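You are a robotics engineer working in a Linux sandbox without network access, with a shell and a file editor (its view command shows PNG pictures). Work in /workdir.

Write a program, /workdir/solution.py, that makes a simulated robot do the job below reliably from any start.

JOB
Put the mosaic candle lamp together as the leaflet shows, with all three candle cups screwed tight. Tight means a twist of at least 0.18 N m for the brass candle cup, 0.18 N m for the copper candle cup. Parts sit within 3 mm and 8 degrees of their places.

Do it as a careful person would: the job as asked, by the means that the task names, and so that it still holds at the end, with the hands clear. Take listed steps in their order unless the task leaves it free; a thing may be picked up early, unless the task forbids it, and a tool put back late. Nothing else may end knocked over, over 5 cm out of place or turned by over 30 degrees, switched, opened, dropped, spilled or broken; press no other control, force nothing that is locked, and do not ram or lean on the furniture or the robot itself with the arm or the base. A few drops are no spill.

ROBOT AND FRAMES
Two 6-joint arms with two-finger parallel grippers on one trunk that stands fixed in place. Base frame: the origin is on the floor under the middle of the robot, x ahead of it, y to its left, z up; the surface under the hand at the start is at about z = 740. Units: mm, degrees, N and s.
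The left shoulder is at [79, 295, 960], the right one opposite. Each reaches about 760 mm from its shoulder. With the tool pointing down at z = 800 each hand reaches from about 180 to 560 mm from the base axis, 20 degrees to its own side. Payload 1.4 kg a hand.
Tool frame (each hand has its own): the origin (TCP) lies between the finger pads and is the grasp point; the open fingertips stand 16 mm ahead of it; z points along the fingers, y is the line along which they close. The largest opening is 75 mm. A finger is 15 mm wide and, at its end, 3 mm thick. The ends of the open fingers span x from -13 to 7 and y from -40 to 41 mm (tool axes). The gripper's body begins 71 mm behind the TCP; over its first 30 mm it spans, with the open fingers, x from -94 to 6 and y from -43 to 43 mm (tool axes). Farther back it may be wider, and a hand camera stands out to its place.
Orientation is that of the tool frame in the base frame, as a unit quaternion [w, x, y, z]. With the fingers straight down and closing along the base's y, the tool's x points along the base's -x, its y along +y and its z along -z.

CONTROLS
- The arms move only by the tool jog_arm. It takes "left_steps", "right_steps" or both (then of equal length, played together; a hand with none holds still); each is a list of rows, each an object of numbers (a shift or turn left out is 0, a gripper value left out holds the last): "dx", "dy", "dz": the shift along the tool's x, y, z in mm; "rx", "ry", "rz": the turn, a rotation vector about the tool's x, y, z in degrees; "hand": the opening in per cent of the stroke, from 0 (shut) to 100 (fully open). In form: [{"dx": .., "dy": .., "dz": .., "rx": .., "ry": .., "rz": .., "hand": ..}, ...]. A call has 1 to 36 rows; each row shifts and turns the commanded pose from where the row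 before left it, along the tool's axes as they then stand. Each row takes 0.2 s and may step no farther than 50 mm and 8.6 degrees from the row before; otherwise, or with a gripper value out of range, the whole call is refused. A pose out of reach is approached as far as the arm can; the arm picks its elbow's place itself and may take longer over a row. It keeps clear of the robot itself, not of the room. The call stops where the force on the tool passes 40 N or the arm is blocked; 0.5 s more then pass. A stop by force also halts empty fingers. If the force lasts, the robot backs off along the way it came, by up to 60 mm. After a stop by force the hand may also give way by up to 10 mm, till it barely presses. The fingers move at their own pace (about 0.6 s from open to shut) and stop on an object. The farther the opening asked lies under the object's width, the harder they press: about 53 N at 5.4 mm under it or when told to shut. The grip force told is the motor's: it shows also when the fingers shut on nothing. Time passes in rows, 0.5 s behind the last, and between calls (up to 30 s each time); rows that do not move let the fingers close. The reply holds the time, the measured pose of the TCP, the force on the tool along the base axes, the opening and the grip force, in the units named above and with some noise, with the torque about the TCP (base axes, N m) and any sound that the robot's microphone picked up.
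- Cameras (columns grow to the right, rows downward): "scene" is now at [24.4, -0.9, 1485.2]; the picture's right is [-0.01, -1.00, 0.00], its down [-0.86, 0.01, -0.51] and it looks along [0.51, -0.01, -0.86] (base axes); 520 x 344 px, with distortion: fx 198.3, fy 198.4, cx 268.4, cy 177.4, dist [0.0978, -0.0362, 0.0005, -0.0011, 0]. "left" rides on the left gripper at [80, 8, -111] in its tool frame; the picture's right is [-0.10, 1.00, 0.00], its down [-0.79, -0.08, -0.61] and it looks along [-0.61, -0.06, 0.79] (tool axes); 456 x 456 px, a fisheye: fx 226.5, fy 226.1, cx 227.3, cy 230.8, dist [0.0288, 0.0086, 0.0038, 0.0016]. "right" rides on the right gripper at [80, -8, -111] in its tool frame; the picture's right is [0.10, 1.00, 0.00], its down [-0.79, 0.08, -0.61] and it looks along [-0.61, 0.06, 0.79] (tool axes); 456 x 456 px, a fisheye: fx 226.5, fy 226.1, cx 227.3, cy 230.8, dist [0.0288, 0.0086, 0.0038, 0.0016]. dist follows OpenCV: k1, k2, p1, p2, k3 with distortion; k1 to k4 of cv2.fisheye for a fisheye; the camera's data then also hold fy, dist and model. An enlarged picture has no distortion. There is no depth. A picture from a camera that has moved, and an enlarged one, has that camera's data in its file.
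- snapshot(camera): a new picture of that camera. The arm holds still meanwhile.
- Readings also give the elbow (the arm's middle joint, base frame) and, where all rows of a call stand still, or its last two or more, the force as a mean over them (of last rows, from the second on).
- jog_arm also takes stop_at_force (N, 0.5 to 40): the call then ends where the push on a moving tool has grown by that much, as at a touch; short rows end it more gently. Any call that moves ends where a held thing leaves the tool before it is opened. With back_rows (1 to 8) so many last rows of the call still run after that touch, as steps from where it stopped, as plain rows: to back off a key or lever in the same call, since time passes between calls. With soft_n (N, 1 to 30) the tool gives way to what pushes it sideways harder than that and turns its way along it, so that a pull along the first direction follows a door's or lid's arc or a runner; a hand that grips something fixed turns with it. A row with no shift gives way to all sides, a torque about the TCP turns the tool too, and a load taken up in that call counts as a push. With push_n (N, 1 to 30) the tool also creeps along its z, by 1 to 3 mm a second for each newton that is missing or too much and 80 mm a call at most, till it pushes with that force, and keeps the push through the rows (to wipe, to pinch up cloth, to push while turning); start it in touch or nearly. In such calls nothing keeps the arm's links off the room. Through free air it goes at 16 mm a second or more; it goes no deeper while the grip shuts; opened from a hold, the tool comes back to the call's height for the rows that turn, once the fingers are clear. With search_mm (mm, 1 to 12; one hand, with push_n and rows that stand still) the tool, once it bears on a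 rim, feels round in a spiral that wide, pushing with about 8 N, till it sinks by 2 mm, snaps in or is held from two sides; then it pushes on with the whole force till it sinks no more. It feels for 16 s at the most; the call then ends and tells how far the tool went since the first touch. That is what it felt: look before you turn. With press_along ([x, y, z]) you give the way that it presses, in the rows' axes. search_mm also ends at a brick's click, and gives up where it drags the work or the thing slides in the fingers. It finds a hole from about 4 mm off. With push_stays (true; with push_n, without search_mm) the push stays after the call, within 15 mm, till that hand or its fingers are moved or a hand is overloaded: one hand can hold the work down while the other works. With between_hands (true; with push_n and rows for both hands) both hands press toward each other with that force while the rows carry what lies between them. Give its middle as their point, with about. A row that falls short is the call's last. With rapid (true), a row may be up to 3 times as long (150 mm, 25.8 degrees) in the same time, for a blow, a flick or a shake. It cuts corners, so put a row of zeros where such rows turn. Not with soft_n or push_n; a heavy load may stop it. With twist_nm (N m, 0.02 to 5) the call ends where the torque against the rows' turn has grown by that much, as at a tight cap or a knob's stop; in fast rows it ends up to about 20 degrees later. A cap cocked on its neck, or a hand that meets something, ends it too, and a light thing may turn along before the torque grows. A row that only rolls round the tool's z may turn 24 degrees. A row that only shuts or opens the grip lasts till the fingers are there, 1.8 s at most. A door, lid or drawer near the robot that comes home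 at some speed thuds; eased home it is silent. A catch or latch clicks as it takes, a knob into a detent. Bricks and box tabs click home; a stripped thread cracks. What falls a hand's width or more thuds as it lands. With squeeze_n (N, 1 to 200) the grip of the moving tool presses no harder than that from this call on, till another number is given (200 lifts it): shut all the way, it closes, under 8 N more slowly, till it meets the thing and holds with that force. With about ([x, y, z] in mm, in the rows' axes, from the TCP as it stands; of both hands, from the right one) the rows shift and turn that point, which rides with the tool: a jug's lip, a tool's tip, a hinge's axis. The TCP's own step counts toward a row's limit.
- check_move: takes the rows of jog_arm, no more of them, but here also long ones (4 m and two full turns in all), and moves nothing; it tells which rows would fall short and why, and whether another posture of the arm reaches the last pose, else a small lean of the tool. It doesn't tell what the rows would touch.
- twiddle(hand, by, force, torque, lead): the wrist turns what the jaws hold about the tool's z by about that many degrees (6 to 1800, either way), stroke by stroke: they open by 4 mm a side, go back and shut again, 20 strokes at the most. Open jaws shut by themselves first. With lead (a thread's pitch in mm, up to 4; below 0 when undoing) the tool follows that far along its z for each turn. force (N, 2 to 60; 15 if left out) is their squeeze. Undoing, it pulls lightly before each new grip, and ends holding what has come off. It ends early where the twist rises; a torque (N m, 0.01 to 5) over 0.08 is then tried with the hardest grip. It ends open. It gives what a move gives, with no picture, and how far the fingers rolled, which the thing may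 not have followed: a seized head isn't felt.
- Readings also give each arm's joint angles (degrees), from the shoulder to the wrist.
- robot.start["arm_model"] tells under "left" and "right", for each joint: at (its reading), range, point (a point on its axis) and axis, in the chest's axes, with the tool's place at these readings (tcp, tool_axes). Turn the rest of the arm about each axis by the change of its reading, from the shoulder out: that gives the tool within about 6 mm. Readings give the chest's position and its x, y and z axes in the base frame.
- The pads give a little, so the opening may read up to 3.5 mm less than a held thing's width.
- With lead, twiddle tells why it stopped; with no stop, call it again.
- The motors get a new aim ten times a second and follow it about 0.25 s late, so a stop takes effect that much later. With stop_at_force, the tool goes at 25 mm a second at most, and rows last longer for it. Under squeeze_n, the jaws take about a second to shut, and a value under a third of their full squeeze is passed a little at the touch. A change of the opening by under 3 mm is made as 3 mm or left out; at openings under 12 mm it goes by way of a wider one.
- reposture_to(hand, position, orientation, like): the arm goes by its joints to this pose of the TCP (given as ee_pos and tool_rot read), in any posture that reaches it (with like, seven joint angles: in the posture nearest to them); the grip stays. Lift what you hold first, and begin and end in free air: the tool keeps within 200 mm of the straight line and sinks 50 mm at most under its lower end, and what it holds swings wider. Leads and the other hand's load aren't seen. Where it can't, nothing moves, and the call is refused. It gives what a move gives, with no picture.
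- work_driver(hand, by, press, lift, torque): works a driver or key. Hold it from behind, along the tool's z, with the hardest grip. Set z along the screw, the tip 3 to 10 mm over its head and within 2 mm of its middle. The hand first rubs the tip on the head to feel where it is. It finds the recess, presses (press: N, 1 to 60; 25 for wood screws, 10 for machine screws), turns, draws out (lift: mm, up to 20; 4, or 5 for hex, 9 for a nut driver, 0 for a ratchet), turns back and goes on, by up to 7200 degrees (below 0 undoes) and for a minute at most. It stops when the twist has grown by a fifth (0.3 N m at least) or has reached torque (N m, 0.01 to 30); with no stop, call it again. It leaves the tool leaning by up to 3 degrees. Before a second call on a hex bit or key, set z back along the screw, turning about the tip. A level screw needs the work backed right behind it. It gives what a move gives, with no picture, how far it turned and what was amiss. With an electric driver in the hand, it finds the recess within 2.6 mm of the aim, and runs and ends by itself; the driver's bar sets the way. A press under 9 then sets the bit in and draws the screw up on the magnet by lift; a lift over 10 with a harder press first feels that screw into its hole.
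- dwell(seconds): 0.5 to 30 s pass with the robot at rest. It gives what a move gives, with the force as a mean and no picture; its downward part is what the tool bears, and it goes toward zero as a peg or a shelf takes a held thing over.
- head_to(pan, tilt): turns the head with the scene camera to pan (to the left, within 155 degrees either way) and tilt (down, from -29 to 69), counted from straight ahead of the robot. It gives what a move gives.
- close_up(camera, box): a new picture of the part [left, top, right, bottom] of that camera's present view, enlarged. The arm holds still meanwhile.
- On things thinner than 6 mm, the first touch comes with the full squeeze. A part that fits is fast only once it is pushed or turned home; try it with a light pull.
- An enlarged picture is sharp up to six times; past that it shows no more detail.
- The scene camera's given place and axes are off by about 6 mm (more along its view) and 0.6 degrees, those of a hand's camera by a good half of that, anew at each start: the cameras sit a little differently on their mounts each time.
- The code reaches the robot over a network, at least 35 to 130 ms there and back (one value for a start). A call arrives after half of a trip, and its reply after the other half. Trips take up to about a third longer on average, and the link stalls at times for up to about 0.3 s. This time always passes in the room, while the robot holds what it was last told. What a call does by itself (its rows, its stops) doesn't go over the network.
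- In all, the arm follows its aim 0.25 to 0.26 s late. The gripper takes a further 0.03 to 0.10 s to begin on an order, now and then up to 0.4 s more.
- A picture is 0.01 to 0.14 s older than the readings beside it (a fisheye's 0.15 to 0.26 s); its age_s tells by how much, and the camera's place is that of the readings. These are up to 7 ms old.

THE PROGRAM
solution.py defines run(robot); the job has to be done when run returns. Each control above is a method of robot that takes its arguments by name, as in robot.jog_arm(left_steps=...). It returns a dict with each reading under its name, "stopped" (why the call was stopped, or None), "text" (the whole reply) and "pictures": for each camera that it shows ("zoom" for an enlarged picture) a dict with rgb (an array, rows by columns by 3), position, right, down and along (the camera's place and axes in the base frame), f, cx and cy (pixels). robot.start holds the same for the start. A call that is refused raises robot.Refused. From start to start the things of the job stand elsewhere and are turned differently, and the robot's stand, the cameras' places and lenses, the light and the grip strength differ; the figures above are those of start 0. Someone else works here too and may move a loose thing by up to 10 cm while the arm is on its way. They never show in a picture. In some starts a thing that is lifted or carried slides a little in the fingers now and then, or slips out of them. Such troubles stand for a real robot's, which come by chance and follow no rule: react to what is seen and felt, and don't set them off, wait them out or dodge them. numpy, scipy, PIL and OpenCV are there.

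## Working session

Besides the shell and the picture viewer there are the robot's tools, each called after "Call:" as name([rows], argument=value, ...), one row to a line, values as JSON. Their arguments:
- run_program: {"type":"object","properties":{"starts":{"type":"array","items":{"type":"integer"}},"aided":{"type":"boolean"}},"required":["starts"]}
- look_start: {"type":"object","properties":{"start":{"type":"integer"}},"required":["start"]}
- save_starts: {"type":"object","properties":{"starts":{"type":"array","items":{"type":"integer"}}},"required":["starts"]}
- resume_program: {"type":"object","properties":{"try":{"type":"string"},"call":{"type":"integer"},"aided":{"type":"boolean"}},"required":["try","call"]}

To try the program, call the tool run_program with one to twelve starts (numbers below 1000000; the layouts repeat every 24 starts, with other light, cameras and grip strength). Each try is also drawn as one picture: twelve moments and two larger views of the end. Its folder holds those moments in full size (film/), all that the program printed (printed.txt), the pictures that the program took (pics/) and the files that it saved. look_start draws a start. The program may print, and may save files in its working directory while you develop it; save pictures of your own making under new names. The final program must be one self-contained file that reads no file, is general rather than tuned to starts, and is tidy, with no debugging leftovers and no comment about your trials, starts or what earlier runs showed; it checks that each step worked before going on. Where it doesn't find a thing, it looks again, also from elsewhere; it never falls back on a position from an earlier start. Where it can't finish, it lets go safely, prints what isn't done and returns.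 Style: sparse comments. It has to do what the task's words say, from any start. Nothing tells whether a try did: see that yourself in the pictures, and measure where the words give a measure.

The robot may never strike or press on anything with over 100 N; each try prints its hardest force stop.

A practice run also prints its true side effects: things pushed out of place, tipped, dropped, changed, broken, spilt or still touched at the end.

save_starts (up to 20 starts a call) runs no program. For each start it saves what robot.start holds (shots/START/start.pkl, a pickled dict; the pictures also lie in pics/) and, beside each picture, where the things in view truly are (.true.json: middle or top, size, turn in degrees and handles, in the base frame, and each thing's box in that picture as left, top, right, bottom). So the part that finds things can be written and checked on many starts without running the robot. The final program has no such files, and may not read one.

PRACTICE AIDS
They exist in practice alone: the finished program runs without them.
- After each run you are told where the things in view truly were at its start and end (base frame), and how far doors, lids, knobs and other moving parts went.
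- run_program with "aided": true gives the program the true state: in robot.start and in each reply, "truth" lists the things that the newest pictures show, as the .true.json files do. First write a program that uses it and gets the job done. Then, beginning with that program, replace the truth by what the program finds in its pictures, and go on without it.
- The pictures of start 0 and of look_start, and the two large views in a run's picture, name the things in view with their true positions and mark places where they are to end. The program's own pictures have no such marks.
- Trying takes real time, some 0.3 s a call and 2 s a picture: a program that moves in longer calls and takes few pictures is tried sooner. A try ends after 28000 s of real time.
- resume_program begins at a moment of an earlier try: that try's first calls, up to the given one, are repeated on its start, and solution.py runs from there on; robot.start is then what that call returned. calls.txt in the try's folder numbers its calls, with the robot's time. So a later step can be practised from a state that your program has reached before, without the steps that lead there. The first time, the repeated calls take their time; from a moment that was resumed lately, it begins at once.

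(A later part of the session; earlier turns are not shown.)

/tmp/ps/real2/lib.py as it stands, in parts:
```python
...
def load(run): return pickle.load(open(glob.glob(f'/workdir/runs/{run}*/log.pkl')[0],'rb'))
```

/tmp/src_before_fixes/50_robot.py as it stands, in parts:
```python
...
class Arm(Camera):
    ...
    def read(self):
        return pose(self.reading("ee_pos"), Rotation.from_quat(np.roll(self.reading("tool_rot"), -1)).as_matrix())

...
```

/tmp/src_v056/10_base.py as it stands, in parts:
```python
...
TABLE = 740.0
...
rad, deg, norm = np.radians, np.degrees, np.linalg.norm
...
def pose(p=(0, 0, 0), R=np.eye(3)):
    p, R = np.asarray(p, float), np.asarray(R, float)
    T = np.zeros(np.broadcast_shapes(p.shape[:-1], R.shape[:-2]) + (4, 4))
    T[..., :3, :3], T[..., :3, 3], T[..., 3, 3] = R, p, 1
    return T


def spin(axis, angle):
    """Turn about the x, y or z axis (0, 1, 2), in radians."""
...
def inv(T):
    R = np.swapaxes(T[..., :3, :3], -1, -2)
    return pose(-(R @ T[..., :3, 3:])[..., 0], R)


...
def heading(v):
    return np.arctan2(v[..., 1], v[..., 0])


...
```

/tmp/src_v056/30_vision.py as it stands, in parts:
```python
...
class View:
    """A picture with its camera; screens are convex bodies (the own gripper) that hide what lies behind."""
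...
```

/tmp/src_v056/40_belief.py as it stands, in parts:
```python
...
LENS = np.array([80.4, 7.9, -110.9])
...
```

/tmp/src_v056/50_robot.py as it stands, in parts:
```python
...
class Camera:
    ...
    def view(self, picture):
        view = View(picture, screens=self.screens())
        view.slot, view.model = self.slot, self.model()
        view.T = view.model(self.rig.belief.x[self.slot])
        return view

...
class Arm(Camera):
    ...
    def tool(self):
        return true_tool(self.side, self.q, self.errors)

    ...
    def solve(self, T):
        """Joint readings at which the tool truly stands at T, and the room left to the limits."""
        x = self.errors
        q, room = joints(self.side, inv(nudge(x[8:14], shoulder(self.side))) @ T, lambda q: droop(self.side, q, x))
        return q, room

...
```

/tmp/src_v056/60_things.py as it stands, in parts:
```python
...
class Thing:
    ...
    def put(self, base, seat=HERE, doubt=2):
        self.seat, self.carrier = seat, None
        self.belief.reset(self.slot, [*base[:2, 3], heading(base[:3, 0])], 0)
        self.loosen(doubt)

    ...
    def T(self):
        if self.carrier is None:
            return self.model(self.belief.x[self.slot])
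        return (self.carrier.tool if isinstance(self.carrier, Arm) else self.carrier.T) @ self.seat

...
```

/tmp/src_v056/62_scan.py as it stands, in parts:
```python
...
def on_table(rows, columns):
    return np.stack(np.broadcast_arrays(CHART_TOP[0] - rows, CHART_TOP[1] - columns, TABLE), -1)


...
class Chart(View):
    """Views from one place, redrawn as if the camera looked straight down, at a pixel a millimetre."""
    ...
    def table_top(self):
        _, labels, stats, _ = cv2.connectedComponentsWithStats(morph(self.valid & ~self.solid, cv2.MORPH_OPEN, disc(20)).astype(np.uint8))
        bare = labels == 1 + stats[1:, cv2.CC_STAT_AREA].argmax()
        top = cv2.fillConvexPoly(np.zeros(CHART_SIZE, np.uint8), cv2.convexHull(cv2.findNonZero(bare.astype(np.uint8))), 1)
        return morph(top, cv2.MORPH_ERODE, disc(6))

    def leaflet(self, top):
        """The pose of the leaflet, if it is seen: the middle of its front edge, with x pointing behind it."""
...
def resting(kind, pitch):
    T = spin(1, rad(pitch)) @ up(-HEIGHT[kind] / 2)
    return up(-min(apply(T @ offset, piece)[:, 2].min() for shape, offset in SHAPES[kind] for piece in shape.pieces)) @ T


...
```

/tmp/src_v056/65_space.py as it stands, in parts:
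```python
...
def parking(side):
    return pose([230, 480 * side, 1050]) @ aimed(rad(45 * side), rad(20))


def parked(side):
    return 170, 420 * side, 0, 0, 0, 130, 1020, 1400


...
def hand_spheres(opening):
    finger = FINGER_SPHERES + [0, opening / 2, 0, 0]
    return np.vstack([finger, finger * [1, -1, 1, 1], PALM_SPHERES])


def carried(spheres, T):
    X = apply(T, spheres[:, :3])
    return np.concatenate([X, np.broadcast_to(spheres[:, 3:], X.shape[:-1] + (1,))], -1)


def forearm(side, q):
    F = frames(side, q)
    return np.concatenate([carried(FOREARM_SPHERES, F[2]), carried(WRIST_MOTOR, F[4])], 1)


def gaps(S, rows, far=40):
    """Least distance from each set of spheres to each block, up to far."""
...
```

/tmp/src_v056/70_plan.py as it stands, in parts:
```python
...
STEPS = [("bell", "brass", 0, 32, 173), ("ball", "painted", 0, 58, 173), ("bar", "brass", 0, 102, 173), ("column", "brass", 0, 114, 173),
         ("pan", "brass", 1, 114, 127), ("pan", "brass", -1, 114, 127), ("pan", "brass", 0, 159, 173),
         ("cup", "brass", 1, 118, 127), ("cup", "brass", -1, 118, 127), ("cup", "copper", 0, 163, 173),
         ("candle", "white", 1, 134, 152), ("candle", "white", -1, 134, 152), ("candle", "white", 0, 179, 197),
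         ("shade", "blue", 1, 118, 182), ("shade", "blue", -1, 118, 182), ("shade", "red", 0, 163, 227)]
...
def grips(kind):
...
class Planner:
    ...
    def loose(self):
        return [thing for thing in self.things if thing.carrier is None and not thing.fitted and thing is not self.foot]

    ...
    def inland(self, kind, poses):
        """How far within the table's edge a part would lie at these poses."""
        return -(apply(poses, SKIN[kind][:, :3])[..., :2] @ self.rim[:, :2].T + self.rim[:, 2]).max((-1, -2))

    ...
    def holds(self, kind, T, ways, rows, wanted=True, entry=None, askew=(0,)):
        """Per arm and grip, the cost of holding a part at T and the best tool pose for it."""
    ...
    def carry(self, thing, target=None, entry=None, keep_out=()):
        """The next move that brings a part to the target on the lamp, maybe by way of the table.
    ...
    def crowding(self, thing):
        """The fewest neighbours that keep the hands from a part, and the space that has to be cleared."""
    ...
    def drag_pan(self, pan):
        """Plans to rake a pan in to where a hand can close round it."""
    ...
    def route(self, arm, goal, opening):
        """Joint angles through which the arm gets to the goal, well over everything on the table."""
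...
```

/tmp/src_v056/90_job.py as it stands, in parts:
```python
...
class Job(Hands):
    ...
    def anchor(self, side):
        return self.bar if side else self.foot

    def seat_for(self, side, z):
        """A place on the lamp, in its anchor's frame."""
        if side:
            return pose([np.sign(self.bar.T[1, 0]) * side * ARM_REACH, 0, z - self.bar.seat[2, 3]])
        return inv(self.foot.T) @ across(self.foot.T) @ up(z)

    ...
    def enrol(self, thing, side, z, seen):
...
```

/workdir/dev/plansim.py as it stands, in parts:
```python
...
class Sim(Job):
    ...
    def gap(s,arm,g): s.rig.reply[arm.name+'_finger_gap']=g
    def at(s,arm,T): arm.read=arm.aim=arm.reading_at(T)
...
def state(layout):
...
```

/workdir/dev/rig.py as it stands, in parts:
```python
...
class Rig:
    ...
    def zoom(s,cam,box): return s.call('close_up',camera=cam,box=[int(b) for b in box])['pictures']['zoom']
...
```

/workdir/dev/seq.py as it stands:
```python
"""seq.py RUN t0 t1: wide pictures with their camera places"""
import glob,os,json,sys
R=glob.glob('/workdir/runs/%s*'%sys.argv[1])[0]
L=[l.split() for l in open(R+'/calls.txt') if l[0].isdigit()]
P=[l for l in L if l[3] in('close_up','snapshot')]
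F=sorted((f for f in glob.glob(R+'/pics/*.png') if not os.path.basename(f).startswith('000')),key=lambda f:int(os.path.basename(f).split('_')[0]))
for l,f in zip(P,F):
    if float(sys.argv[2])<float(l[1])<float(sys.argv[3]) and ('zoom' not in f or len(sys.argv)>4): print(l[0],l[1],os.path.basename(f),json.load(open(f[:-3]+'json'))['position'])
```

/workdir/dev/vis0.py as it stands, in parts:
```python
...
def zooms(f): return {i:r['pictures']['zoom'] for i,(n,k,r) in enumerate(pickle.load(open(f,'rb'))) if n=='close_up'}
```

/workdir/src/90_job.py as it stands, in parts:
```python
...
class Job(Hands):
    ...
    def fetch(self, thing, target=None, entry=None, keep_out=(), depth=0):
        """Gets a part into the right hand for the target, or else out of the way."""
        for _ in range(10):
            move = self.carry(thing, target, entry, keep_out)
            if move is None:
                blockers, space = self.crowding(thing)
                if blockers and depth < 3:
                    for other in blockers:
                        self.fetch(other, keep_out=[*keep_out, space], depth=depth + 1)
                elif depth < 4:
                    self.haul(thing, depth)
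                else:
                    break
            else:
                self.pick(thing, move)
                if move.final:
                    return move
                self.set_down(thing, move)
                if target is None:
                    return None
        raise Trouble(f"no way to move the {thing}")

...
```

View /workdir/runs/056_start1123/film.png

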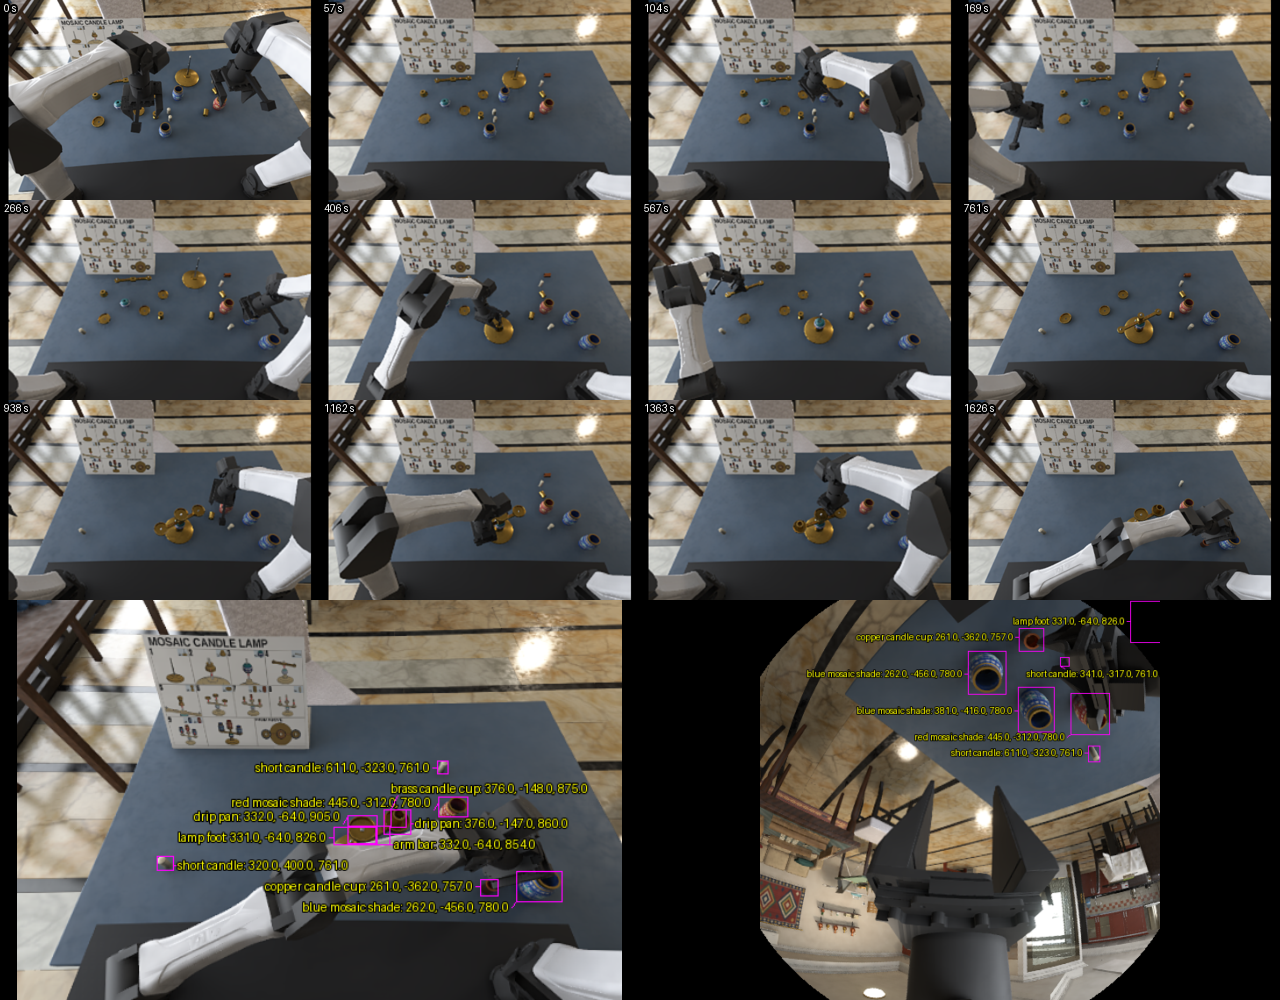

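View /workdir/runs/056_start1127/film.png

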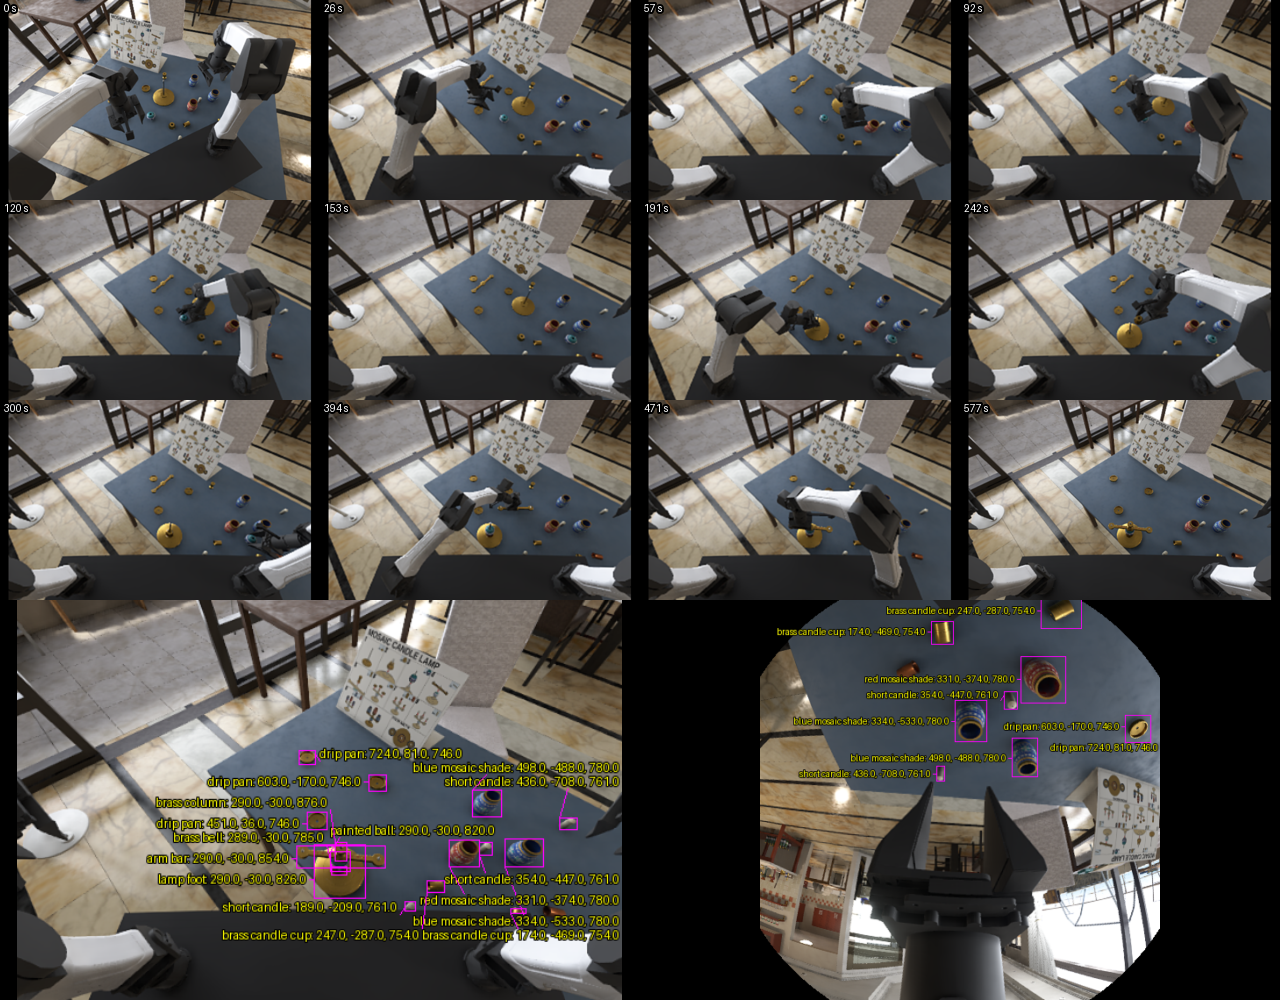

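```bash
cd /workdir; cat src/50_robot.py; sed -n 1,110p src/60_things.py
```

```text
# ---------------------------------------------------------------- arms and cameras

STROKE = 75.0


class Rig:
    """The link to the robot, with its newest readings."""

    def __init__(self, robot):
        self.robot, self.reply, self.belief = robot, robot.start, Belief()
        self.arms = [Arm(self, name) for name in SIDE]
        self.head = Head(self)

    def call(self, name, **arguments):
        try:
            reply = getattr(self.robot, name)(**arguments)
        except self.robot.Refused as refusal:
            raise Trouble(f"{name} refused: {refusal}") from None
        if "left_ee_pos" in reply:
            self.reply = reply
            for arm in self.arms:
                arm.read = arm.bias @ arm.reported
        return reply


class Camera:
    """Takes pictures and places them where the camera is believed to be."""

    def view(self, picture):
        view = View(picture, screens=self.screens())
        view.slot, view.model = self.slot, self.model()
        view.T = view.model(self.rig.belief.x[self.slot])
        return view

    def blind_view(self):
        return self.view(self.sample)

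    def snapshot(self, box=None):
        if box is None:
            picture = self.rig.call("snapshot", camera=self.name)["pictures"][self.name]
        else:
            picture = self.rig.call("close_up", camera=self.name, box=[int(b) for b in box])["pictures"]["zoom"]
        self.read = View(picture).T @ inv(self.mount)
        return self.view(picture)

    def close_up(self, points):
        wide = self.blind_view()
        U = wide.project(points)
        half = np.clip(((U.max(0) - U.min(0)) / wide.size).max() / 2, 1 / 12, .36) * wide.size
        middle = np.clip((U.max(0) + U.min(0)) / 2, half + 1, wide.size - half - 1)
        return self.snapshot(np.r_[middle - half, middle + half])


class Head(Camera):
    def __init__(self, rig):
        self.rig, self.name, self.sample = rig, "scene", rig.reply["pictures"]["scene"]
        self.read, self.mount, self.slot = View(self.sample).T, HERE, rig.belief.add(np.zeros(6), SCENE_DOUBT)

    def model(self):
        read = self.read
        return lambda x: read @ nudge(x, np.zeros(3))

    def screens(self):
        return []

    def turn(self, pan, tilt):
        self.rig.call("head_to", pan=pan, tilt=tilt)
        self.rig.call("dwell", seconds=.5)
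        return self.snapshot()


class Arm(Camera):
    def __init__(self, rig, name):
        self.rig, self.name, self.side, self.sample = rig, name, SIDE[name], rig.reply["pictures"][name]
        belief, camera = rig.belief, View(self.sample).T
        self.mount = pose(LENS * [1, self.side, 1], (inv(self.reported) @ camera)[:3, :3])
        self.read = self.aim = camera @ inv(self.mount)
        self.bias, self.slack, self.way_out = pose((self.read - self.reported)[:3, 3]), HERE, (0, STROKE)
        self.load, self.width, self.picked_at, self.fumbles = None, 0, None, 0
        self.slot = belief.add(ARM_GUESS, ARM_DOUBT)
        # The readings are truest in the middle of the arm's own side of the table.
        middle = pose([430, 300 * self.side, 800]) @ DOWN
        q = joints(self.side, middle)[0]
        H = belief.slopes(self.slot, lambda x: true_tool(self.side, q, x), middle[:3, 3])[:3]
        belief.learn(H, H @ belief.P @ H.T + 9 * np.eye(3), (middle - true_tool(self.side, q, self.errors))[:3, 3], 0)

    def reading(self, key):
        return self.rig.reply[f"{self.name}_{key}"]

    @property
    def reported(self):
        return pose(self.reading("ee_pos"), Rotation.from_quat(np.roll(self.reading("tool_rot"), -1)).as_matrix())

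    @property
    def q(self):
        return joints(self.side, self.read)[0]

    @property
    def gap(self):
        return self.reading("finger_gap")

    @property
    def push(self):
        return self.reading("wrist_force")[2]

    @property
    def errors(self):
        return self.rig.belief.x[self.slot]

    @property
    def tool(self):
        return true_tool(self.side, self.q, self.errors)

    def model(self):
        q = self.q
        return lambda x: true_tool(self.side, q, x) @ nudge(x[14:], self.mount[:3, 3]) @ self.mount

    def screens(self):
        return gripper_screens(self.tool, self.gap)

    def solve(self, T):
        """Joint readings at which the tool truly stands at T, and the room left to the limits."""
        x = self.errors
        q, room = joints(self.side, inv(nudge(x[8:14], shoulder(self.side))) @ T, lambda q: droop(self.side, q, x))
        return q, room

    def reading_at(self, T):
        return frames(self.side, self.solve(T)[0])[6]

    def play(self, path, opening=None, rest=1, **options):
        """Commands these poses (as read) row by row; tells why it stopped early, if it did."""
        path = np.array([self.aim, *path])
        steps = inv(path[:-1]) @ path[1:]
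        rows = [dict(zip(("dx", "dy", "dz", "rx", "ry", "rz"), map(float, [*s[:3, 3], *deg(rotvec(s))]))) for s in steps]
        rows += [{"dz": 0.0} for _ in range(rest)]
        if opening is not None:
            rows[0]["hand"] = float(np.clip(opening / STROKE, 0, 1) * 100)
        self.aim, strayed = self.read, "push_n" in options
        for first in range(0, len(rows), 36):
            reply = self.rig.call("jog_arm", **{self.name + "_steps": rows[first:first + 36]}, **options)
            strayed = strayed or reply["stopped"] or "out of reach" in reply["text"]
            if reply["stopped"]:
                break
        self.aim = self.read if strayed else path[-1]
        return reply["stopped"]

    def shift(self, start, end, pace=25, **options):
        """Moves the command along a straight line by as much as takes the tool from start to end."""
        count = int(max(norm((end - start)[:3, 3]) / pace, deg(norm(rotvec(inv(start) @ end))) / 7)) + 1
        path = self.reading_at(between(start, end, np.arange(count + 1) / count))
        return self.play(path[1:] @ inv(path[0]) @ self.aim, **options)

    def line(self, T, **options):
        return self.shift(self.tool, T, **options)

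    def miss(self, T):
        d = inv(T) @ self.tool
        return norm(d[:3, 3]) + deg(norm(rotvec(d)))

    def settle(self, T, within=1.0, tries=5):
        for _ in range(tries):
            if self.miss(T) < within:
                break
            self.line(T)

    def lower(self, goal, step=3, steer=1.0):
        """Sinks to the goal, or till something bears the hand; tells how far above the goal it stays."""
        strain, sent = 0, 0
        while True:
            T = self.tool
            height = (T - goal)[2, 3]
            if height < .7:
                return height
            drop = np.clip(height, 2, step if steer == 1 else np.clip(height / 4 - 2, step, 9))
            stopped = self.shift(T, up(-drop) @ between(T, up(height) @ goal, steer), rest=2)
            sent += drop
            strain = max(0, strain + drop - 1.3 * (T - self.tool)[2, 3]) * (sent > 6)
            if stopped or strain > np.interp(self.push, [2, 3, 8, 9, 14], [9, 3, 3, .5, -.1]):
                self.shift(T, up(0 if stopped else max(strain, self.push / 3)) @ T)
                return (self.tool - goal)[2, 3]

    def roll(self, T, by, sink=0, **options):
        """Turns the tool from T about its own z, by degrees."""
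        share = np.linspace(0, 1, int(abs(by) / 8.3) + 2)
        q = self.solve(up(-sink * np.sqrt(share)) @ T @ spin(2, rad(by) * share))[0]
        return self.play(frames(self.side, q[1:] - q[0] + joints(self.side, self.aim)[0])[6], **options)

    def sweep(self, stations, **options):
        """Moves through these joint angles."""
        path, q = [], self.q
        for goal in stations:
            count = 1
            while True:
                poses = frames(self.side, np.linspace(q, goal, count + 1))[6]
                steps = inv(poses[:-1]) @ poses[1:]
                if norm(steps[:, :3, 3], axis=1).max() < 36 and deg(norm(rotvec(steps), axis=1)).max() < 7.5:
                    break
                count += 1
            path, q = [*path, *poses[1:]], goal
        lag = between(inv(self.read) @ self.aim, HERE, np.minimum(np.arange(1, len(path) + 1) / 6, 1))
        stopped = self.play(np.array(path) @ lag, rest=3, **options)
        self.aim = between(self.aim, self.read, .3)
        return stopped

    def fingers(self, opening, **options):
        self.play([], opening, **options)


# ---------------------------------------------------------------- things, and looking at them

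PLAY = np.square([.8, .8, 1, *rad([.12, .12, .12])])


class Thing:
    """A part. Its seat is its pose on what carries it: an arm, another part, or else its own
    place (x, y, turn) on the table."""

    def __init__(self, belief, kind, colour):
        self.belief, self.kind, self.colour = belief, kind, colour
        self.slot, self.seat, self.carrier, self.fitted = belief.add(np.zeros(3), np.ones(3)), HERE, None, False
        self.bound_for, self.strayed, self.grips_tried = None, False, collections.Counter()

    def __str__(self):
        return f"{self.colour} {self.kind}"

    def put(self, base, seat=HERE, doubt=2):
        self.seat, self.carrier = seat, None
        self.belief.reset(self.slot, [*base[:2, 3], heading(base[:3, 0])], 0)
        self.loosen(doubt)

    def lay(self, T):
        """Notes a pose just as it was seen."""
        base = pose([*apply(T, [0, 0, HEIGHT[self.kind] / 2])[:2], TABLE])
        self.put(base, inv(base) @ T)

    def loosen(self, doubt):
        turns = .02 if self.lying or self.kind == "bar" else .002 * (self.kind == "foot")
        self.belief.P[self.slot, self.slot] += np.square([doubt, doubt, doubt * turns])

    def model(self, x):
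        return pose([x[0], x[1], TABLE]) @ spin(2, x[2]) @ self.seat

    @property
    def T(self):
        if self.carrier is None:
            return self.model(self.belief.x[self.slot])
        return (self.carrier.tool if isinstance(self.carrier, Arm) else self.carrier.T) @ self.seat

    @property
    def bodies(self):
        return solids(self.kind, self.T)

    @property
    def middle(self):
        return apply(self.T, [0, 0, HEIGHT[self.kind] / 2])

    @property
    def lying(self):
        return abs(self.T[2, 2]) < .9

    @property
    def raised(self):
        return self.T[2, 3] > TABLE + 45

    def corners(self, margin=0):
        low, high = EXTENT[self.kind]
        return apply(self.T, box_corners(low - margin, high + margin))

    def spread(self, view, pivot):
        """How the thing's pose in the view depends on the belief, and how uncertain it is."""
        H = self.belief.slopes(self.slot, self.model, pivot) - self.belief.slopes(view.slot, view.model, pivot)
        return H, H @ self.belief.P @ H.T + np.diag(PLAY)


class Fingers(Thing):
    """An arm's own fingertips, which show how its camera sits."""

    def __init__(self, arm):
        self.belief, self.slot, self.carrier = arm.rig.belief, arm.slot, None
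        self.model = functools.partial(true_tool, arm.side, arm.q)
        self.wires = [Wire((FINGERTIP + [0, arm.gap / 2, 0]) * [1, side, 1]) for side in (1, -1)]

    def learn(self, arm):
        view = arm.close_up(apply(self.T, np.vstack([wire.P for wire in self.wires]) * 1.15))
        view.screens = ()
        fit = Sighting([view], self, [(wire, self.T) for wire in self.wires], self.T[:3, 3], search=7)
        if fit.match > .5 and fit.surprise < 5:
            fit.accept()


class Sighting(Fit):
    """Fit of bodies that go with a thing to views taken from one place."""

    def __init__(self, views, thing, bodies, pivot, others=(), search=0, start=HERE):
        for view in views:
            view.T = view.model(thing.belief.x[view.slot])
        self.thing, (self.H, self.spread) = thing, thing.spread(views[0], pivot)
        super().__init__(views, bodies, pivot, self.spread, search, others, start=start)
        self.found, self.left = twist(self.M, pivot), np.linalg.inv(self.info / 4 + self.prior)
        self.surprise = np.sqrt(self.found @ self.prior @ self.found)

    def accept(self):
        """Learns from the fit, and gives the thing's pose just as it was seen."""
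        view, belief = self.views[0], self.thing.belief
        seen = inv(view.T) @ self.M @ self.thing.T
        belief.learn(self.H, self.spread, self.found, self.left)
        return view.model(belief.x[view.slot]) @ seen
```

```bash
cd /workdir; cat dev/plansim.py | head -60; python dev/seq.py 056_start1123 1500 1700 all; python dev/seq.py 056_start1127 0 600 | tail -20; ls shots | head -40; sed -n 1,200p src/10_base.py | grep -n "def joints" -A45
```

```text
"""Runs the job's logic without a robot, with noise, moved things and slips."""
import sys;sys.path.insert(0,'/workdir/dev')
from lib import *
import lib,time,traceback

def tl(T): return '%d/%d'%(deg(heading(-T[:3,0])),-deg(np.arcsin(T[2,0])))
def drop(thing,xy,rng,pitch=None):
    if pitch is None: seat=thing.seat
    else: seat=resting(thing.kind,pitch)
    thing.put(pose([*xy,TABLE])@spin(2,rng.uniform(-3.14,3.14) if pitch is not None else thing.belief.x[thing.slot[2]]+rng.normal()*.15),seat)
class Sim(Job):
    def free_place(s,thing,centre,reach,pitch=None,margin=12):
        old=(s.rig.belief.x[thing.slot].copy(),thing.seat)
        for _ in range(60):
            a=s.rng.uniform(0,6.28);xy=centre+s.rng.uniform(*reach)*np.array([np.cos(a),np.sin(a)])
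            drop(thing,xy,s.rng,pitch)
            far=min(norm(xy-shoulder(k)[:2]) for k in(1,-1))
            if clearance(carried(SKIN[thing.kind],thing.T[None]),s.rows([thing]))[0]>margin and 235<xy[0] and far<max(s.farthest,min(norm(centre-shoulder(k)[:2]) for k in(1,-1))) and abs(xy[1])<560: return True
        s.rig.belief.x[thing.slot],thing.seat=old
    def travel(s,arm,T,opening=None):
        q,room=arm.solve(T)
        if room<-3: raise Trouble('cannot reach')
        s.route(arm,q,max(arm.gap,opening or 0));arm.read=arm.aim=frames(arm.side,q)[6]
        if opening: s.gap(arm,opening)
    def gap(s,arm,g): s.rig.reply[arm.name+'_finger_gap']=g
    def at(s,arm,T): arm.read=arm.aim=arm.reading_at(T)
    def survey(s): s.stale=False;[s.park(a) for a in s.rig.arms]
    def square_rod(s,*a): pass
    def back_off(s,arm): pass
    def in_hand(s,arm): return True
    def take(s,t,m):
        t.grips_tried[m.arm.name,m.grip.key]+=1;s.use(m.arm);s.travel(m.arm,up(lifts_for(t.kind)[-1])@t.T@m.hold,m.grip.opening);s.moves+=1
        if s.moves>70: raise SystemError('too many moves')
        if s.moves==s.disturb_at and t is not s.foot and t.carrier is None:
            s.free_place(t,t.T[:2,3].copy(),(50,100));s.stale=True;raise Trouble('moved %s>%s'%(t,t.middle[:2].round()))
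        s.log.append(f"{t.kind}@%d,%d{'!' if m.final else '~' if m.place.ndim>2 else ''}:{m.arm.name[0]} {tl(t.T@m.hold)}>{tl(m.place if m.place.ndim==2 else m.place[-1])}"%tuple(t.middle[:2])+('' if m.final else '@%d,%d'%tuple(m.goal[:2,3]))+' w%d %.0f'%(m.grip.width,m.cost))
        s.worst=max(s.worst,m.cost)
    def pick(s,t,m):
        s.take(t,m);a=m.arm
        if s.rng.random()<s.slip:
            P=PITCHES[t.kind];s.free_place(t,t.middle[:2],(0,40),P[0] if s.rng.random()<.4 else P[s.rng.integers(len(P))],2);s.stale=True
            raise Trouble('slipped %s>%s %d'%(t,t.middle[:2].round(),lean(t.T)))
        t.carrier,t.seat,a.load,a.picked_at,a.fumbles=a,inv(t.T@m.hold)@t.T,t,t.T@m.hold,0;s.gap(a,m.grip.width-3)
    def set_down(s,t,m):
        a=m.arm;s.travel(a,up(100)@s.placing(t,m,m.goal));seat=resting(t.kind,min(PITCHES[t.kind],key=lambda p:abs(p-lean(m.goal))))
        t.put(pose(t.middle+s.rng.normal(size=3)*(8 if t.lying else 2))@spin(2,heading(t.T[:3,0 if m.goal[2,2]>.9 else 2])),seat);a.load=None
    def unload(s,arm):
        t=arm.load;arm.fumbles+=1;m=arm.fumbles<3 and s.carry(t)
        if m: return s.set_down(t,m)
        T=arm.picked_at@t.seat;s.log.append('PUTBACK');t.put(pose([*T[:2,3],TABLE]),inv(pose([*T[:2,3],TABLE]))@T);arm.load=None
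    def slide(s,t,m):
        s.take(t,m);s.at(m.arm,up(lifts_for(t.kind)[-1])@m.place[-1])
        t.put(pose(s.rng.normal(size=3)*10)@m.goal@spin(2,s.rng.normal()*(.2 if t is s.foot else .08)),doubt=1);return 8
    def push(s,t,m):
        t.grips_tried[m.arm.name,m.grip.key]+=1;s.use(m.arm);s.travel(m.arm,up(100)@m.place[0],0);s.moves+=1
        d=(m.goal-t.T)[:2,3];d=d-unit(d)*12;T=m.place[1]
        s.log.append('PUSH %s %d,%d from %d,%d head %d tilt %d run %d cost %.0f'%(m.arm.name,*d,*t.middle[:2],deg(heading(T[:3,2])),180-lean(T),norm(m.place[0]-T),m.cost))
        s.free_place(t,t.middle[:2]+d*s.rng.uniform(.7,1),(0,12),margin=-4);s.stale=True;raise Trouble('pushed')
    def present(s,t,m,side,z,top): s.travel(m.arm,up(top-z+22)@s.placing(t,m,s.anchor(side).T@s.seat_for(side,z)))
    def line_up(s,t,m,side,z,top): return righted(m.place,t,s.anchor(side).T@s.seat_for(side,z))
1046 1522.1 1107_zoom.png [540.1, -381.4, 882.2]
1047 1522.3 1108_zoom.png [540.1, -381.4, 882.2]
1048 1522.7 1109_right.png [540.1, -381.4, 882.2]
1050 1524.5 1111_zoom.png [543.0, -378.7, 815.5]
1052 1526.2 1113_zoom.png [541.7, -376.5, 791.1]
1058 1534.3 1119_zoom.png [541.6, -376.8, 872.7]
1060 1540.9 1121_right.png [300.7, 80.7, 887.6]
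1061 1541.1 1122_zoom.png [300.7, 80.7, 887.6]
1063 1543.3 1124_zoom.png [303.7, 83.2, 801.7]
1076 1558.9 1137_zoom.png [303.5, 83.4, 879.3]
1080 1580.5 1141_zoom.png [335.2, 236.8, 996.8]
1081 1580.7 1142_zoom.png [335.2, 236.8, 996.8]
1082 1581.0 1143_left.png [335.2, 236.8, 996.8]
1085 1583.9 1146_zoom.png [336.1, 232.4, 928.9]
1087 1585.5 1148_zoom.png [336.9, 231.5, 906.7]
1096 1596.4 1157_zoom.png [338.6, 232.5, 990.9]
1098 1604.0 1160_left.png [267.7, -219.6, 873.3]
1099 1604.2 1161_zoom.png [267.7, -219.6, 873.3]
1101 1606.5 1163_zoom.png [270.1, -226.3, 792.9]
1118 1626.0 1180_zoom.png [268.9, -221.0, 871.2]
5 10.9 007_scene.png [26.1, -0.1, 1487.1]
36 73.8 045_scene.png [26.1, -0.1, 1487.1]
44 78.5 053_right.png [192.2, -337.2, 1105.0]
50 91.9 061_right.png [436.4, -193.1, 967.6]
55 101.7 067_scene.png [26.1, -0.1, 1487.1]
67 114.6 080_right.png [372.2, -81.5, 991.0]
79 130.3 094_right.png [308.0, -424.3, 989.3]
100 162.7 119_left.png [407.9, -154.5, 904.0]
156 227.9 181_right.png [259.8, -191.9, 998.4]
215 295.4 244_right.png [288.0, -424.4, 1000.0]
269 367.4 302_left.png [579.0, 112.3, 860.0]
282 383.6 316_left.png [472.8, -52.9, 856.2]
302 414.6 337_right.png [472.8, -287.8, 965.3]
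307 423.5 343_scene.png [26.1, -0.1, 1487.1]
316 430.6 352_right.png [478.3, -287.4, 962.5]
364 485.4 402_right.png [522.1, -346.1, 919.2]
0
1
10
11
119
12
13
14
143
15
16
167
17
18
19
191
2
20
21
215
22
23
239
263
287
3
311
335
359
383
4
407
431
455
47
479
5
503
527
551
118:def joints(side, T, error=None):
119-    """Joint angles for tool poses, and the room left to the nearest limit in degrees."""
120-    x, y, z = (T[..., :3, k] for k in range(3))
121-    w = T[..., :3, 3] - 44 * x - 166.3 * z - shoulder(side)
122-    pan = heading(w)
123-    c, s = np.cos(pan), np.sin(pan)
124-    pitch = np.arctan2(-z[..., 2], z[..., 0] * c + z[..., 1] * s)
125-    yaw = np.arcsin(np.clip(z[..., 1] * c - z[..., 0] * s, -1, 1))
126-    out, high = np.hypot(w[..., 0], w[..., 1]) - 20 - 74 * np.cos(pitch), w[..., 2] + 74 * np.sin(pitch)
127-    cos = (out ** 2 + high ** 2 - UPPER_ARM ** 2 - FOREARM ** 2) / (2 * UPPER_ARM * FOREARM)
128-    bend = np.arccos(np.clip(cos, -1, 1))
129-    lift = np.arctan2(out, high) - np.arctan2(FOREARM * np.sin(bend), UPPER_ARM + FOREARM * np.cos(bend))
130-    top = np.stack([np.sin(pitch) * c, np.sin(pitch) * s, np.cos(pitch)], -1)
131-    roll = np.arctan2(-(y * top).sum(-1), -(x * top).sum(-1))
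132-    elbow = bend + ELBOW_BEND
133-    q = np.stack([-side * pan, lift, elbow, pitch + np.pi / 2 - lift - elbow, np.pi / 2 + side * yaw, side * roll], -1)
134-    if error:
135-        q = q - error(q - error(q))
136-        bend = q[..., 2] - ELBOW_BEND
137-    room = deg(np.minimum(q - Q_LOW, Q_HIGH - q).min(-1))
138-    return q, np.minimum(room, np.minimum(deg(bend) - 10, 25 + 100 * (1 - cos)) - 1000 * np.maximum(cos - 1, 0))
139-
140-
141-def aimed(yaw, tilt):
142-    """Tool attitude: fingers down, then swung toward the heading yaw by tilt."""
143-    return spin(2, yaw) @ spin(1, -tilt) @ DOWN
```

```bash
cd /workdir; sed -n 60,120p dev/plansim.py | cut -c1-260; ls shots/23 shots/19 shots/23/pics | head -40; ls runs/056_start1127/pics | head -30
```

```text
    def line_up(s,t,m,side,z,top): return righted(m.place,t,s.anchor(side).T@s.seat_for(side,z))
    def thread_on(s,*a): return True
    set_on_stud=thread_on
    def let_go(s,arm): arm.load=None
    def confirm(s,t,side,z,arm=None): s.enrol(t,side,z,t.T)
    def screw(s,cup,side,z):
        arm,first,last=s.widest_stroke(cup);s.use(arm);s.travel(arm,pose(cup.T[:3,3]+63*EZ)@aimed(rad(first),0),42);s.log.append('screw %d'%(first-last));s.slack_cup,s.done=None,s.done+1
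        s.stroke=min(s.stroke,first-last)
def state(layout):
    f=sorted(f for f in glob.glob('/workdir/runs/*_start*/state_00u0.pkl') if int(f.split('_start')[1].split('/')[0])%24==layout)[-1]
    job,_=pickle.load(open(f,'rb'))
    if 'leaflets' not in job.__dict__: job.leaflets=[T@pose([s.low[0],s.low[1]+210,0]) for s,T in job.walls]
    if 'rim' not in job.__dict__:
        i,j=np.nonzero(job.top);job.rim=ConvexHull(np.c_[950-i,760-j][::7]).equations
        if layout==23:
            job.leaflets=[pose([862,-181,740])@spin(2,rad(-48.5))]
            for t in job.missing: t.put(pose([189,-209,740]));job.things.append(t)
            job.missing=[]
    for t in job.things+job.missing: t.__dict__.setdefault('strayed',False)
    return job
def invent(job,rng,turned):
    """A new layout: each part near where a part of its kind stands in some known layout."""
    if not os.path.exists('/tmp/pool.pkl'):
        pool=collections.defaultdict(list)
        for k in range(23):
            j=state(k);pool['leaflet'].append(j.leaflets[0])
            for t in j.things: pool[t.kind].append((t.middle[:2],heading(t.T[:3,0])))
        pickle.dump(pool,open('/tmp/pool.pkl','wb'))
    pool=pickle.load(open('/tmp/pool.pkl','rb'))
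    M=spin(2,rad(turned))@pose([rng.uniform(50,90)*bool(turned),rng.uniform(-40,40)*bool(turned),0])
    job.leaflets=[M@pool['leaflet'][rng.integers(23)]];X=apply(M,[[x,y,0] for x in(100,900) for y in(-620,660)])[:,:2]
    G=np.array([a+(b-a)*t for a in X for b in X for t in np.linspace(0,1,200)]);job.rim=ConvexHull(G[G[:,0]>188]).equations
    things,job.things=job.things,[]
    for t in sorted(things,key=lambda t:-EXTENT[t.kind][1][0]):
        for _ in range(3000):
            xy,yaw=pool[t.kind][rng.integers(len(pool[t.kind]))];xy=apply(M,[*(xy+rng.normal(size=2)*(35+_/20)),0])[:2]
            t.put(pose([*xy,TABLE])@spin(2,rad(turned)+yaw+rng.normal()*.2 if t.kind=='bar' else rng.uniform(0,6.28)),resting(t.kind,PITCHES[t.kind][0]),1)
            if clearance(carried(SKIN[t.kind],t.T[None]),job.rows())[0]>17 and xy[0]>(172 if turned else 228) and min(norm(xy-shoulder(k)[:2]) for k in(1,-1))<738 and job.inland(t.kind,t.T)>(-30 if turned else 0): break
        job.things.append(t)
def sim(layout,seed,verbose=False):
    job=state(layout%23 if layout>23 else layout)
    if layout>23: invent(job,np.random.default_rng(layout),0 if layout<1000 else 45 if layout%2 else -45)
    job.__class__=Sim;job.rng=rng=np.random.default_rng(seed*100+layout)
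    for a in job.rig.arms:
        if 'read' not in a.__dict__: a.read=a.reported
    job.rig.reply=dict(job.rig.reply);job.log=[];job.moves=0;job.worst=0;job.stroke=999;job.disturb_at=rng.integers(1,26);job.slip=.1*(seed%2)
    job.farthest=max(min(norm(t.middle[:2]-shoulder(k)[:2]) for k in(1,-1)) for t in job.things)
    job.rig.belief.x[job.foot.slot[2]]=rng.uniform(0,1.57)
    for t in job.loose(): job.rig.belief.x[t.slot[:2]]+=rng.normal(size=2)*2
    ti=Trouble.__init__;Trouble.__init__=lambda s,*a:(ti(s,*a),job.log.append('T:'+a[0]))[0];t0=time.time();res='ok'
    if job.missing: res='missing'
    else:
      try: job.assemble()
      except Trouble as e: res='FAIL %s'%e
      except Exception as e: res='CRASH '+traceback.format_exc()[-400:]
    Trouble.__init__=ti
    T=collections.Counter(l for l in job.log if l[:2] in('T:','PU'))
    print(layout,seed,res,'done',job.done,'moves',job.moves,'worst %.0f'%job.worst,'stroke %d'%job.stroke,'%.0fs'%(time.time()-t0),' | '.join(job.log) if verbose else dict(T),flush=True)
    return job
if __name__=='__main__':
    for seed in eval(sys.argv[2]):
shots/19:
pics
start.pkl

shots/23:
pics
start.pkl

shots/23/pics:
000_left.json
000_left.png
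000_left.true.json
000_right.json
000_right.png
000_right.true.json
000_scene.json
000_scene.png
000_scene.true.json
000_left.json
000_left.png
000_right.json
000_right.png
000_scene.json
000_scene.png
007_scene.json
007_scene.png
008_zoom.json
008_zoom.png
009_zoom.json
009_zoom.png
010_zoom.json
010_zoom.png
011_zoom.json
011_zoom.png
012_zoom.json
012_zoom.png
013_zoom.json
013_zoom.png
016_zoom.json
016_zoom.png
018_zoom.json
018_zoom.png
019_zoom.json
019_zoom.png
021_zoom.json
021_zoom.png
023_zoom.json
023_zoom.png
```

```bash
cd /workdir; cat > /tmp/s27.py <<'E'
import sys,json,time
sys.path.insert(0,'/workdir/dev');sys.path.insert(0,'/tmp')
from plansim import *
from PIL import Image
def D(n,R):
    f=glob.glob(R+'%03d_*.json'%n)[0];d=json.load(open(f));d['rgb']=np.array(Image.open(f[:-4]+'png').convert('RGB'));return d
def mount(side):
    u,s,v=np.linalg.svd(np.array([[-0.10*side,1,0],[-.79,-.08*side,-.61],[-.61,-.06*side,.79]]).T);return pose(LENS*[1,side,1],u@v)
def scene(layout,R,parts,foot,fitted,zooms=range(8,14)):
    job=state(layout);job.__class__=Sim;job.log=[];job.moves=0;job.worst=0;job.stroke=999;job.disturb_at=-1;job.slip=0;job.rng=np.random.default_rng(0);job.farthest=740
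    job.rig.reply=dict(job.rig.reply)
    chart=Chart([View(D(n,R)) for n in zooms])
    job.top=chart.table_top();job.leaflets,job.rim=chart.leaflet(job.top),ConvexHull(on_table(*np.nonzero(job.top))[::7,:2]).equations
    job.things,job.missing=job.things+job.missing,[]
    for t in job.things: t.bound_for=None
    job.foot.put(foot);job.foot.fitted=True;job.site=foot;job.stale=False;job.uncalibrated=[]
    for kind,colour,side,z,top in STEPS[:fitted]:
        t=next(t for t in job.loose() if (t.kind,t.colour)==(kind,colour))
        t.carrier,t.seat=job.anchor(side),job.seat_for(side,z);job.enrol(t,side,z,t.T)
        if kind=='cup': job.slack_cup=None;job.done+=1
    left=job.loose()
    for kind,colour,x,y,pitch in parts:
        t=next(t for t in left if (t.kind,t.colour)==(kind,colour));left.remove(t);t.put(pose([x,y,TABLE]),resting(kind,pitch))
    assert not left,[str(t) for t in left]
    for a in job.rig.arms: job.at(a,parking(a.side))
    return job
def s27():
    return scene(23,'/workdir/runs/056_start1127/pics/',[('pan','brass',724,81,0),('pan','brass',603,-170,0),('pan','brass',451,36,0),('cup','brass',247,-287,90),('cup','brass',174,-469,90),('cup','copper',205,-560,90),
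     ('candle','white',189,-209,0),('candle','white',354,-447,0),('candle','white',436,-708,0),('shade','red',331,-374,0),('shade','blue',334,-533,0),('shade','blue',498,-488,0)],pose([290,-30,TABLE])@spin(2,rad(0)),4)
if __name__=='__main__':
    job=s27();print(job.leaflets[0][:2,3],deg(heading(job.leaflets[0][:3,0])),len(job.leaflets),job.rim)
    pan=[t for t in job.loose() if t.kind=='pan'][0]
    for dx,dy in((0,0),(6,0),(10,-5)):
        pan.put(pose([724+dx,81+dy,TABLE]));t0=time.time()
        print('inland',job.inland('pan',pan.T),'holds',job.holds('pan',pan.T,grips('pan'),job.rows([pan]))[0].min(1))
        m=job.carry(pan,job.bar.T@job.seat_for(1,114),35);print('carry',m and (m.cost,m.final,m.goal[:2,3]),time.time()-t0)
        print('crowding',[str(t) for t in job.crowding(pan)[0]])
        m,b,s=job.drag_pan(pan);print('drag',m and (m.cost,m.goal[:2,3]),b,time.time()-t0)
E
cat > /tmp/s23.py <<'E'
from s27 import *
R='/workdir/runs/056_start1123/pics/'
def s23():
    job=scene(19,R,[('cup','copper',261,-362,0),('candle','white',320,400,0),('candle','white',341,-317,0),('candle','white',611,-323,0),('shade','red',445,-312,0),('shade','blue',262,-456,0),('shade','blue',381,-416,0)],pose([331,-64,TABLE])@spin(2,rad(28)),9)
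    arm=job.rig.arms[0];arm.read=arm.aim=View(D(1180,R)).T@inv(mount(1));job.gap(arm,42);return job,arm
if __name__=='__main__':
    job,arm=s23();print(arm.name,arm.read,arm.tool,deg(arm.q),deg(heading(job.bar.T[:3,0])))
    rows=np.vstack([job.rows(),parked(-arm.side),(500,0,0,900,900,0,TABLE,TABLE+80)])
    q=arm.q[None];g=gaps(carried(hand_spheres(42),arm.tool[None]),rows,30)[0];print('hand',[(rows[k].round(),g[k].round(1)) for k in np.flatnonzero(g<25)])
    g=gaps(forearm(1,q),rows,30)[0];print('arm',[(rows[k].round(),g[k].round(1)) for k in np.flatnonzero(g<25)])
    try: print(deg(np.array(job.route(arm,arm.solve(parking(1))[0],42))))
    except Trouble as e: print(e)
E
cd /tmp; (timeout 100 python s27.py > s27.out 2>&1 &  timeout 100 python s23.py > s23.out 2>&1; wait); cat s27.out s23.out
```

```text
Traceback (most recent call last):
  File "/tmp/s27.py", line 31, in <module>
    job=s27();print(job.leaflets[0][:2,3],deg(heading(job.leaflets[0][:3,0])),len(job.leaflets),job.rim)
  File "/tmp/s27.py", line 28, in s27
    return scene(23,'/workdir/runs/056_start1127/pics/',[('pan','brass',724,81,0),('pan','brass',603,-170,0),('pan','brass',451,36,0),('cup','brass',247,-287,90),('cup','brass',174,-469,90),('cup','copper',205,-560,90),
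  File "/tmp/s27.py", line 12, in scene
    chart=Chart([View(D(n,R)) for n in zooms])
  File "/tmp/all_src.py", line 879, in __init__
    self.slot, self.model = first.slot, lambda x: first.model(x) @ mount
                            ^^^^^^^^^^
AttributeError: 'View' object has no attribute 'slot'
Traceback (most recent call last):
  File "/tmp/s23.py", line 7, in <module>
    job,arm=s23();print(arm.name,arm.read,arm.tool,deg(arm.q),deg(heading(job.bar.T[:3,0])))
            ~~~^^
  File "/tmp/s23.py", line 4, in s23
    job=scene(19,R,[('cup','copper',261,-362,0),('candle','white',320,400,0),('candle','white',341,-317,0),('candle','white',611,-323,0),('shade','red',445,-312,0),('shade','blue',262,-456,0),('shade','blue',381,-416,0)],pose([331,-64,TABLE])@spin(2,rad(28)),9)
  File "/tmp/s27.py", line 12, in scene
    chart=Chart([View(D(n,R)) for n in zooms])
                      ~^^^^^
  File "/tmp/s27.py", line 6, in D
    f=glob.glob(R+'%03d_*.json'%n)[0];d=json.load(open(f));d['rgb']=np.array(Image.open(f[:-4]+'png').convert('RGB'));return d
      ~~~~~~~~~~~~~~~~~~~~~~~~~~~~^^^
IndexError: list index out of range
```

```bash
cd /tmp; ls /workdir/runs/056_start1123/pics | grep json | sort -n | head -14 | tr '\n' ' '; python - <<'E'
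import re
s=open('/tmp/s27.py').read()
s=s.replace("chart=Chart([View(D(n,R)) for n in zooms])","zooms=sorted(int(os.path.basename(f).split('_')[0]) for f in glob.glob(R+'*zoom.json'))[:6];job.rig.belief.x[job.rig.head.slot]=0;job.rig.head.read=View(D(zooms[0]-1,R)).T\n    def hv(n):\n        p=D(n,R);job.rig.head.read=View(p).T;return job.rig.head.view(p)\n    chart=Chart([hv(n) for n in zooms])")
open('/tmp/s27.py','w').write(s)
E
(timeout 100 python s27.py > s27.out 2>&1 &  timeout 100 python s23.py > s23.out 2>&1; wait); cat s27.out s23.out
```

```text
000_left.json 000_right.json 000_scene.json 006_scene.json 007_zoom.json 008_zoom.json 009_zoom.json 010_zoom.json 011_zoom.json 012_zoom.json 015_zoom.json 016_zoom.json 017_zoom.json 018_zoom.json [ 845.08 -169.2 ] -48.00000000000001 1 [[  -1.     -0.    170.  ]
 [   1.      0.   -950.  ]
 [   0.73    0.68 -780.43]
 [   0.71    0.71 -770.04]
 [  -0.89   -0.45 -113.59]
 [   0.93   -0.37 -969.14]
 [   0.97   -0.23 -941.81]
 [   0.55   -0.83 -952.7 ]
 [   0.71   -0.71 -938.33]
 [  -1.      0.04  180.26]
 [  -1.      0.08  184.3 ]
 [  -0.7     0.71  145.77]
 [  -0.71    0.71  149.2 ]
 [   0.68    0.74 -756.87]
 [  -1.     -0.09  121.32]
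 [  -0.27   -0.96 -613.41]
 [  -0.4    -0.92 -514.41]
 [  -0.32   -0.95 -579.01]
 [  -0.6    -0.8  -390.2 ]
 [  -0.45   -0.89 -478.97]
 [   0.73   -0.68 -944.56]
 [   0.71   -0.7  -937.66]
 [  -1.      0.06  183.62]
 [  -1.      0.06  183.5 ]
 [  -0.89    0.45  177.99]
 [  -0.98    0.2   185.72]
 [  -0.45    0.89  -92.57]
 [  -0.67    0.74  111.27]
 [  -0.71    0.7   151.61]
 [  -0.71    0.7   150.63]
 [  -0.24    0.97 -255.88]
 [  -0.      1.   -425.  ]
 [   0.6     0.8  -729.8 ]
 [   0.65    0.76 -746.89]
 [   0.66    0.75 -748.54]
 [  -0.99   -0.16   77.93]
 [   0.     -1.   -785.  ]
 [  -0.14   -0.99 -701.87]
 [  -0.43   -0.9  -491.53]
 [  -0.43   -0.9  -490.29]
 [  -0.43   -0.9  -487.66]
 [  -0.43   -0.9  -488.62]
 [   0.72   -0.7  -938.  ]
 [   0.72   -0.69 -939.27]
 [   0.71   -0.7  -937.73]
 [   0.71   -0.7  -937.66]
 [   0.45    0.89 -669.93]
 [   0.51    0.86 -698.  ]
 [  -0.99   -0.14   95.48]
 [  -0.99   -0.14   92.49]]
inland 164.84981456522542 holds [1000. 1000.]
carry None 0.06718707084655762
crowding []
drag (np.float64(6.981293199202293), array([667.02,  99.79])) [] 0.4913952350616455
inland 160.45379572853358 holds [1000. 1000.]
carry None 0.059763193130493164
crowding []
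drag (np.float64(7.107727527088851), array([672.97,  99.64])) [] 0.46005702018737793
inland 160.92603787844678 holds [1000. 1000.]
carry None 0.06270146369934082
crowding []
drag (np.float64(7.291303863377053), array([674.02,  74.31])) [] 0.47325944900512695
left [[   0.02    1.     -0.    258.65]
 [   0.57   -0.02   -0.82 -357.8 ]
 [  -0.82    0.02   -0.57  873.69]
 [   0.      0.      0.      1.  ]] [[  -0.01    1.      0.01  265.04]
 [   0.6     0.01   -0.8  -348.16]
 [  -0.8    -0.     -0.6   865.99]
 [   0.      0.      0.      1.  ]] [ 70.05  71.05  32.    23.53  73.48 -13.05] 117.99999999999999
hand [(array([ 170., -420.,    0.,    0.,    0.,  130., 1020., 1400.]), np.float64(11.1))]
arm [(array([ 170., -420.,    0.,    0.,    0.,  130., 1020., 1400.]), np.float64(-0.3))]
no free way for the left arm
```

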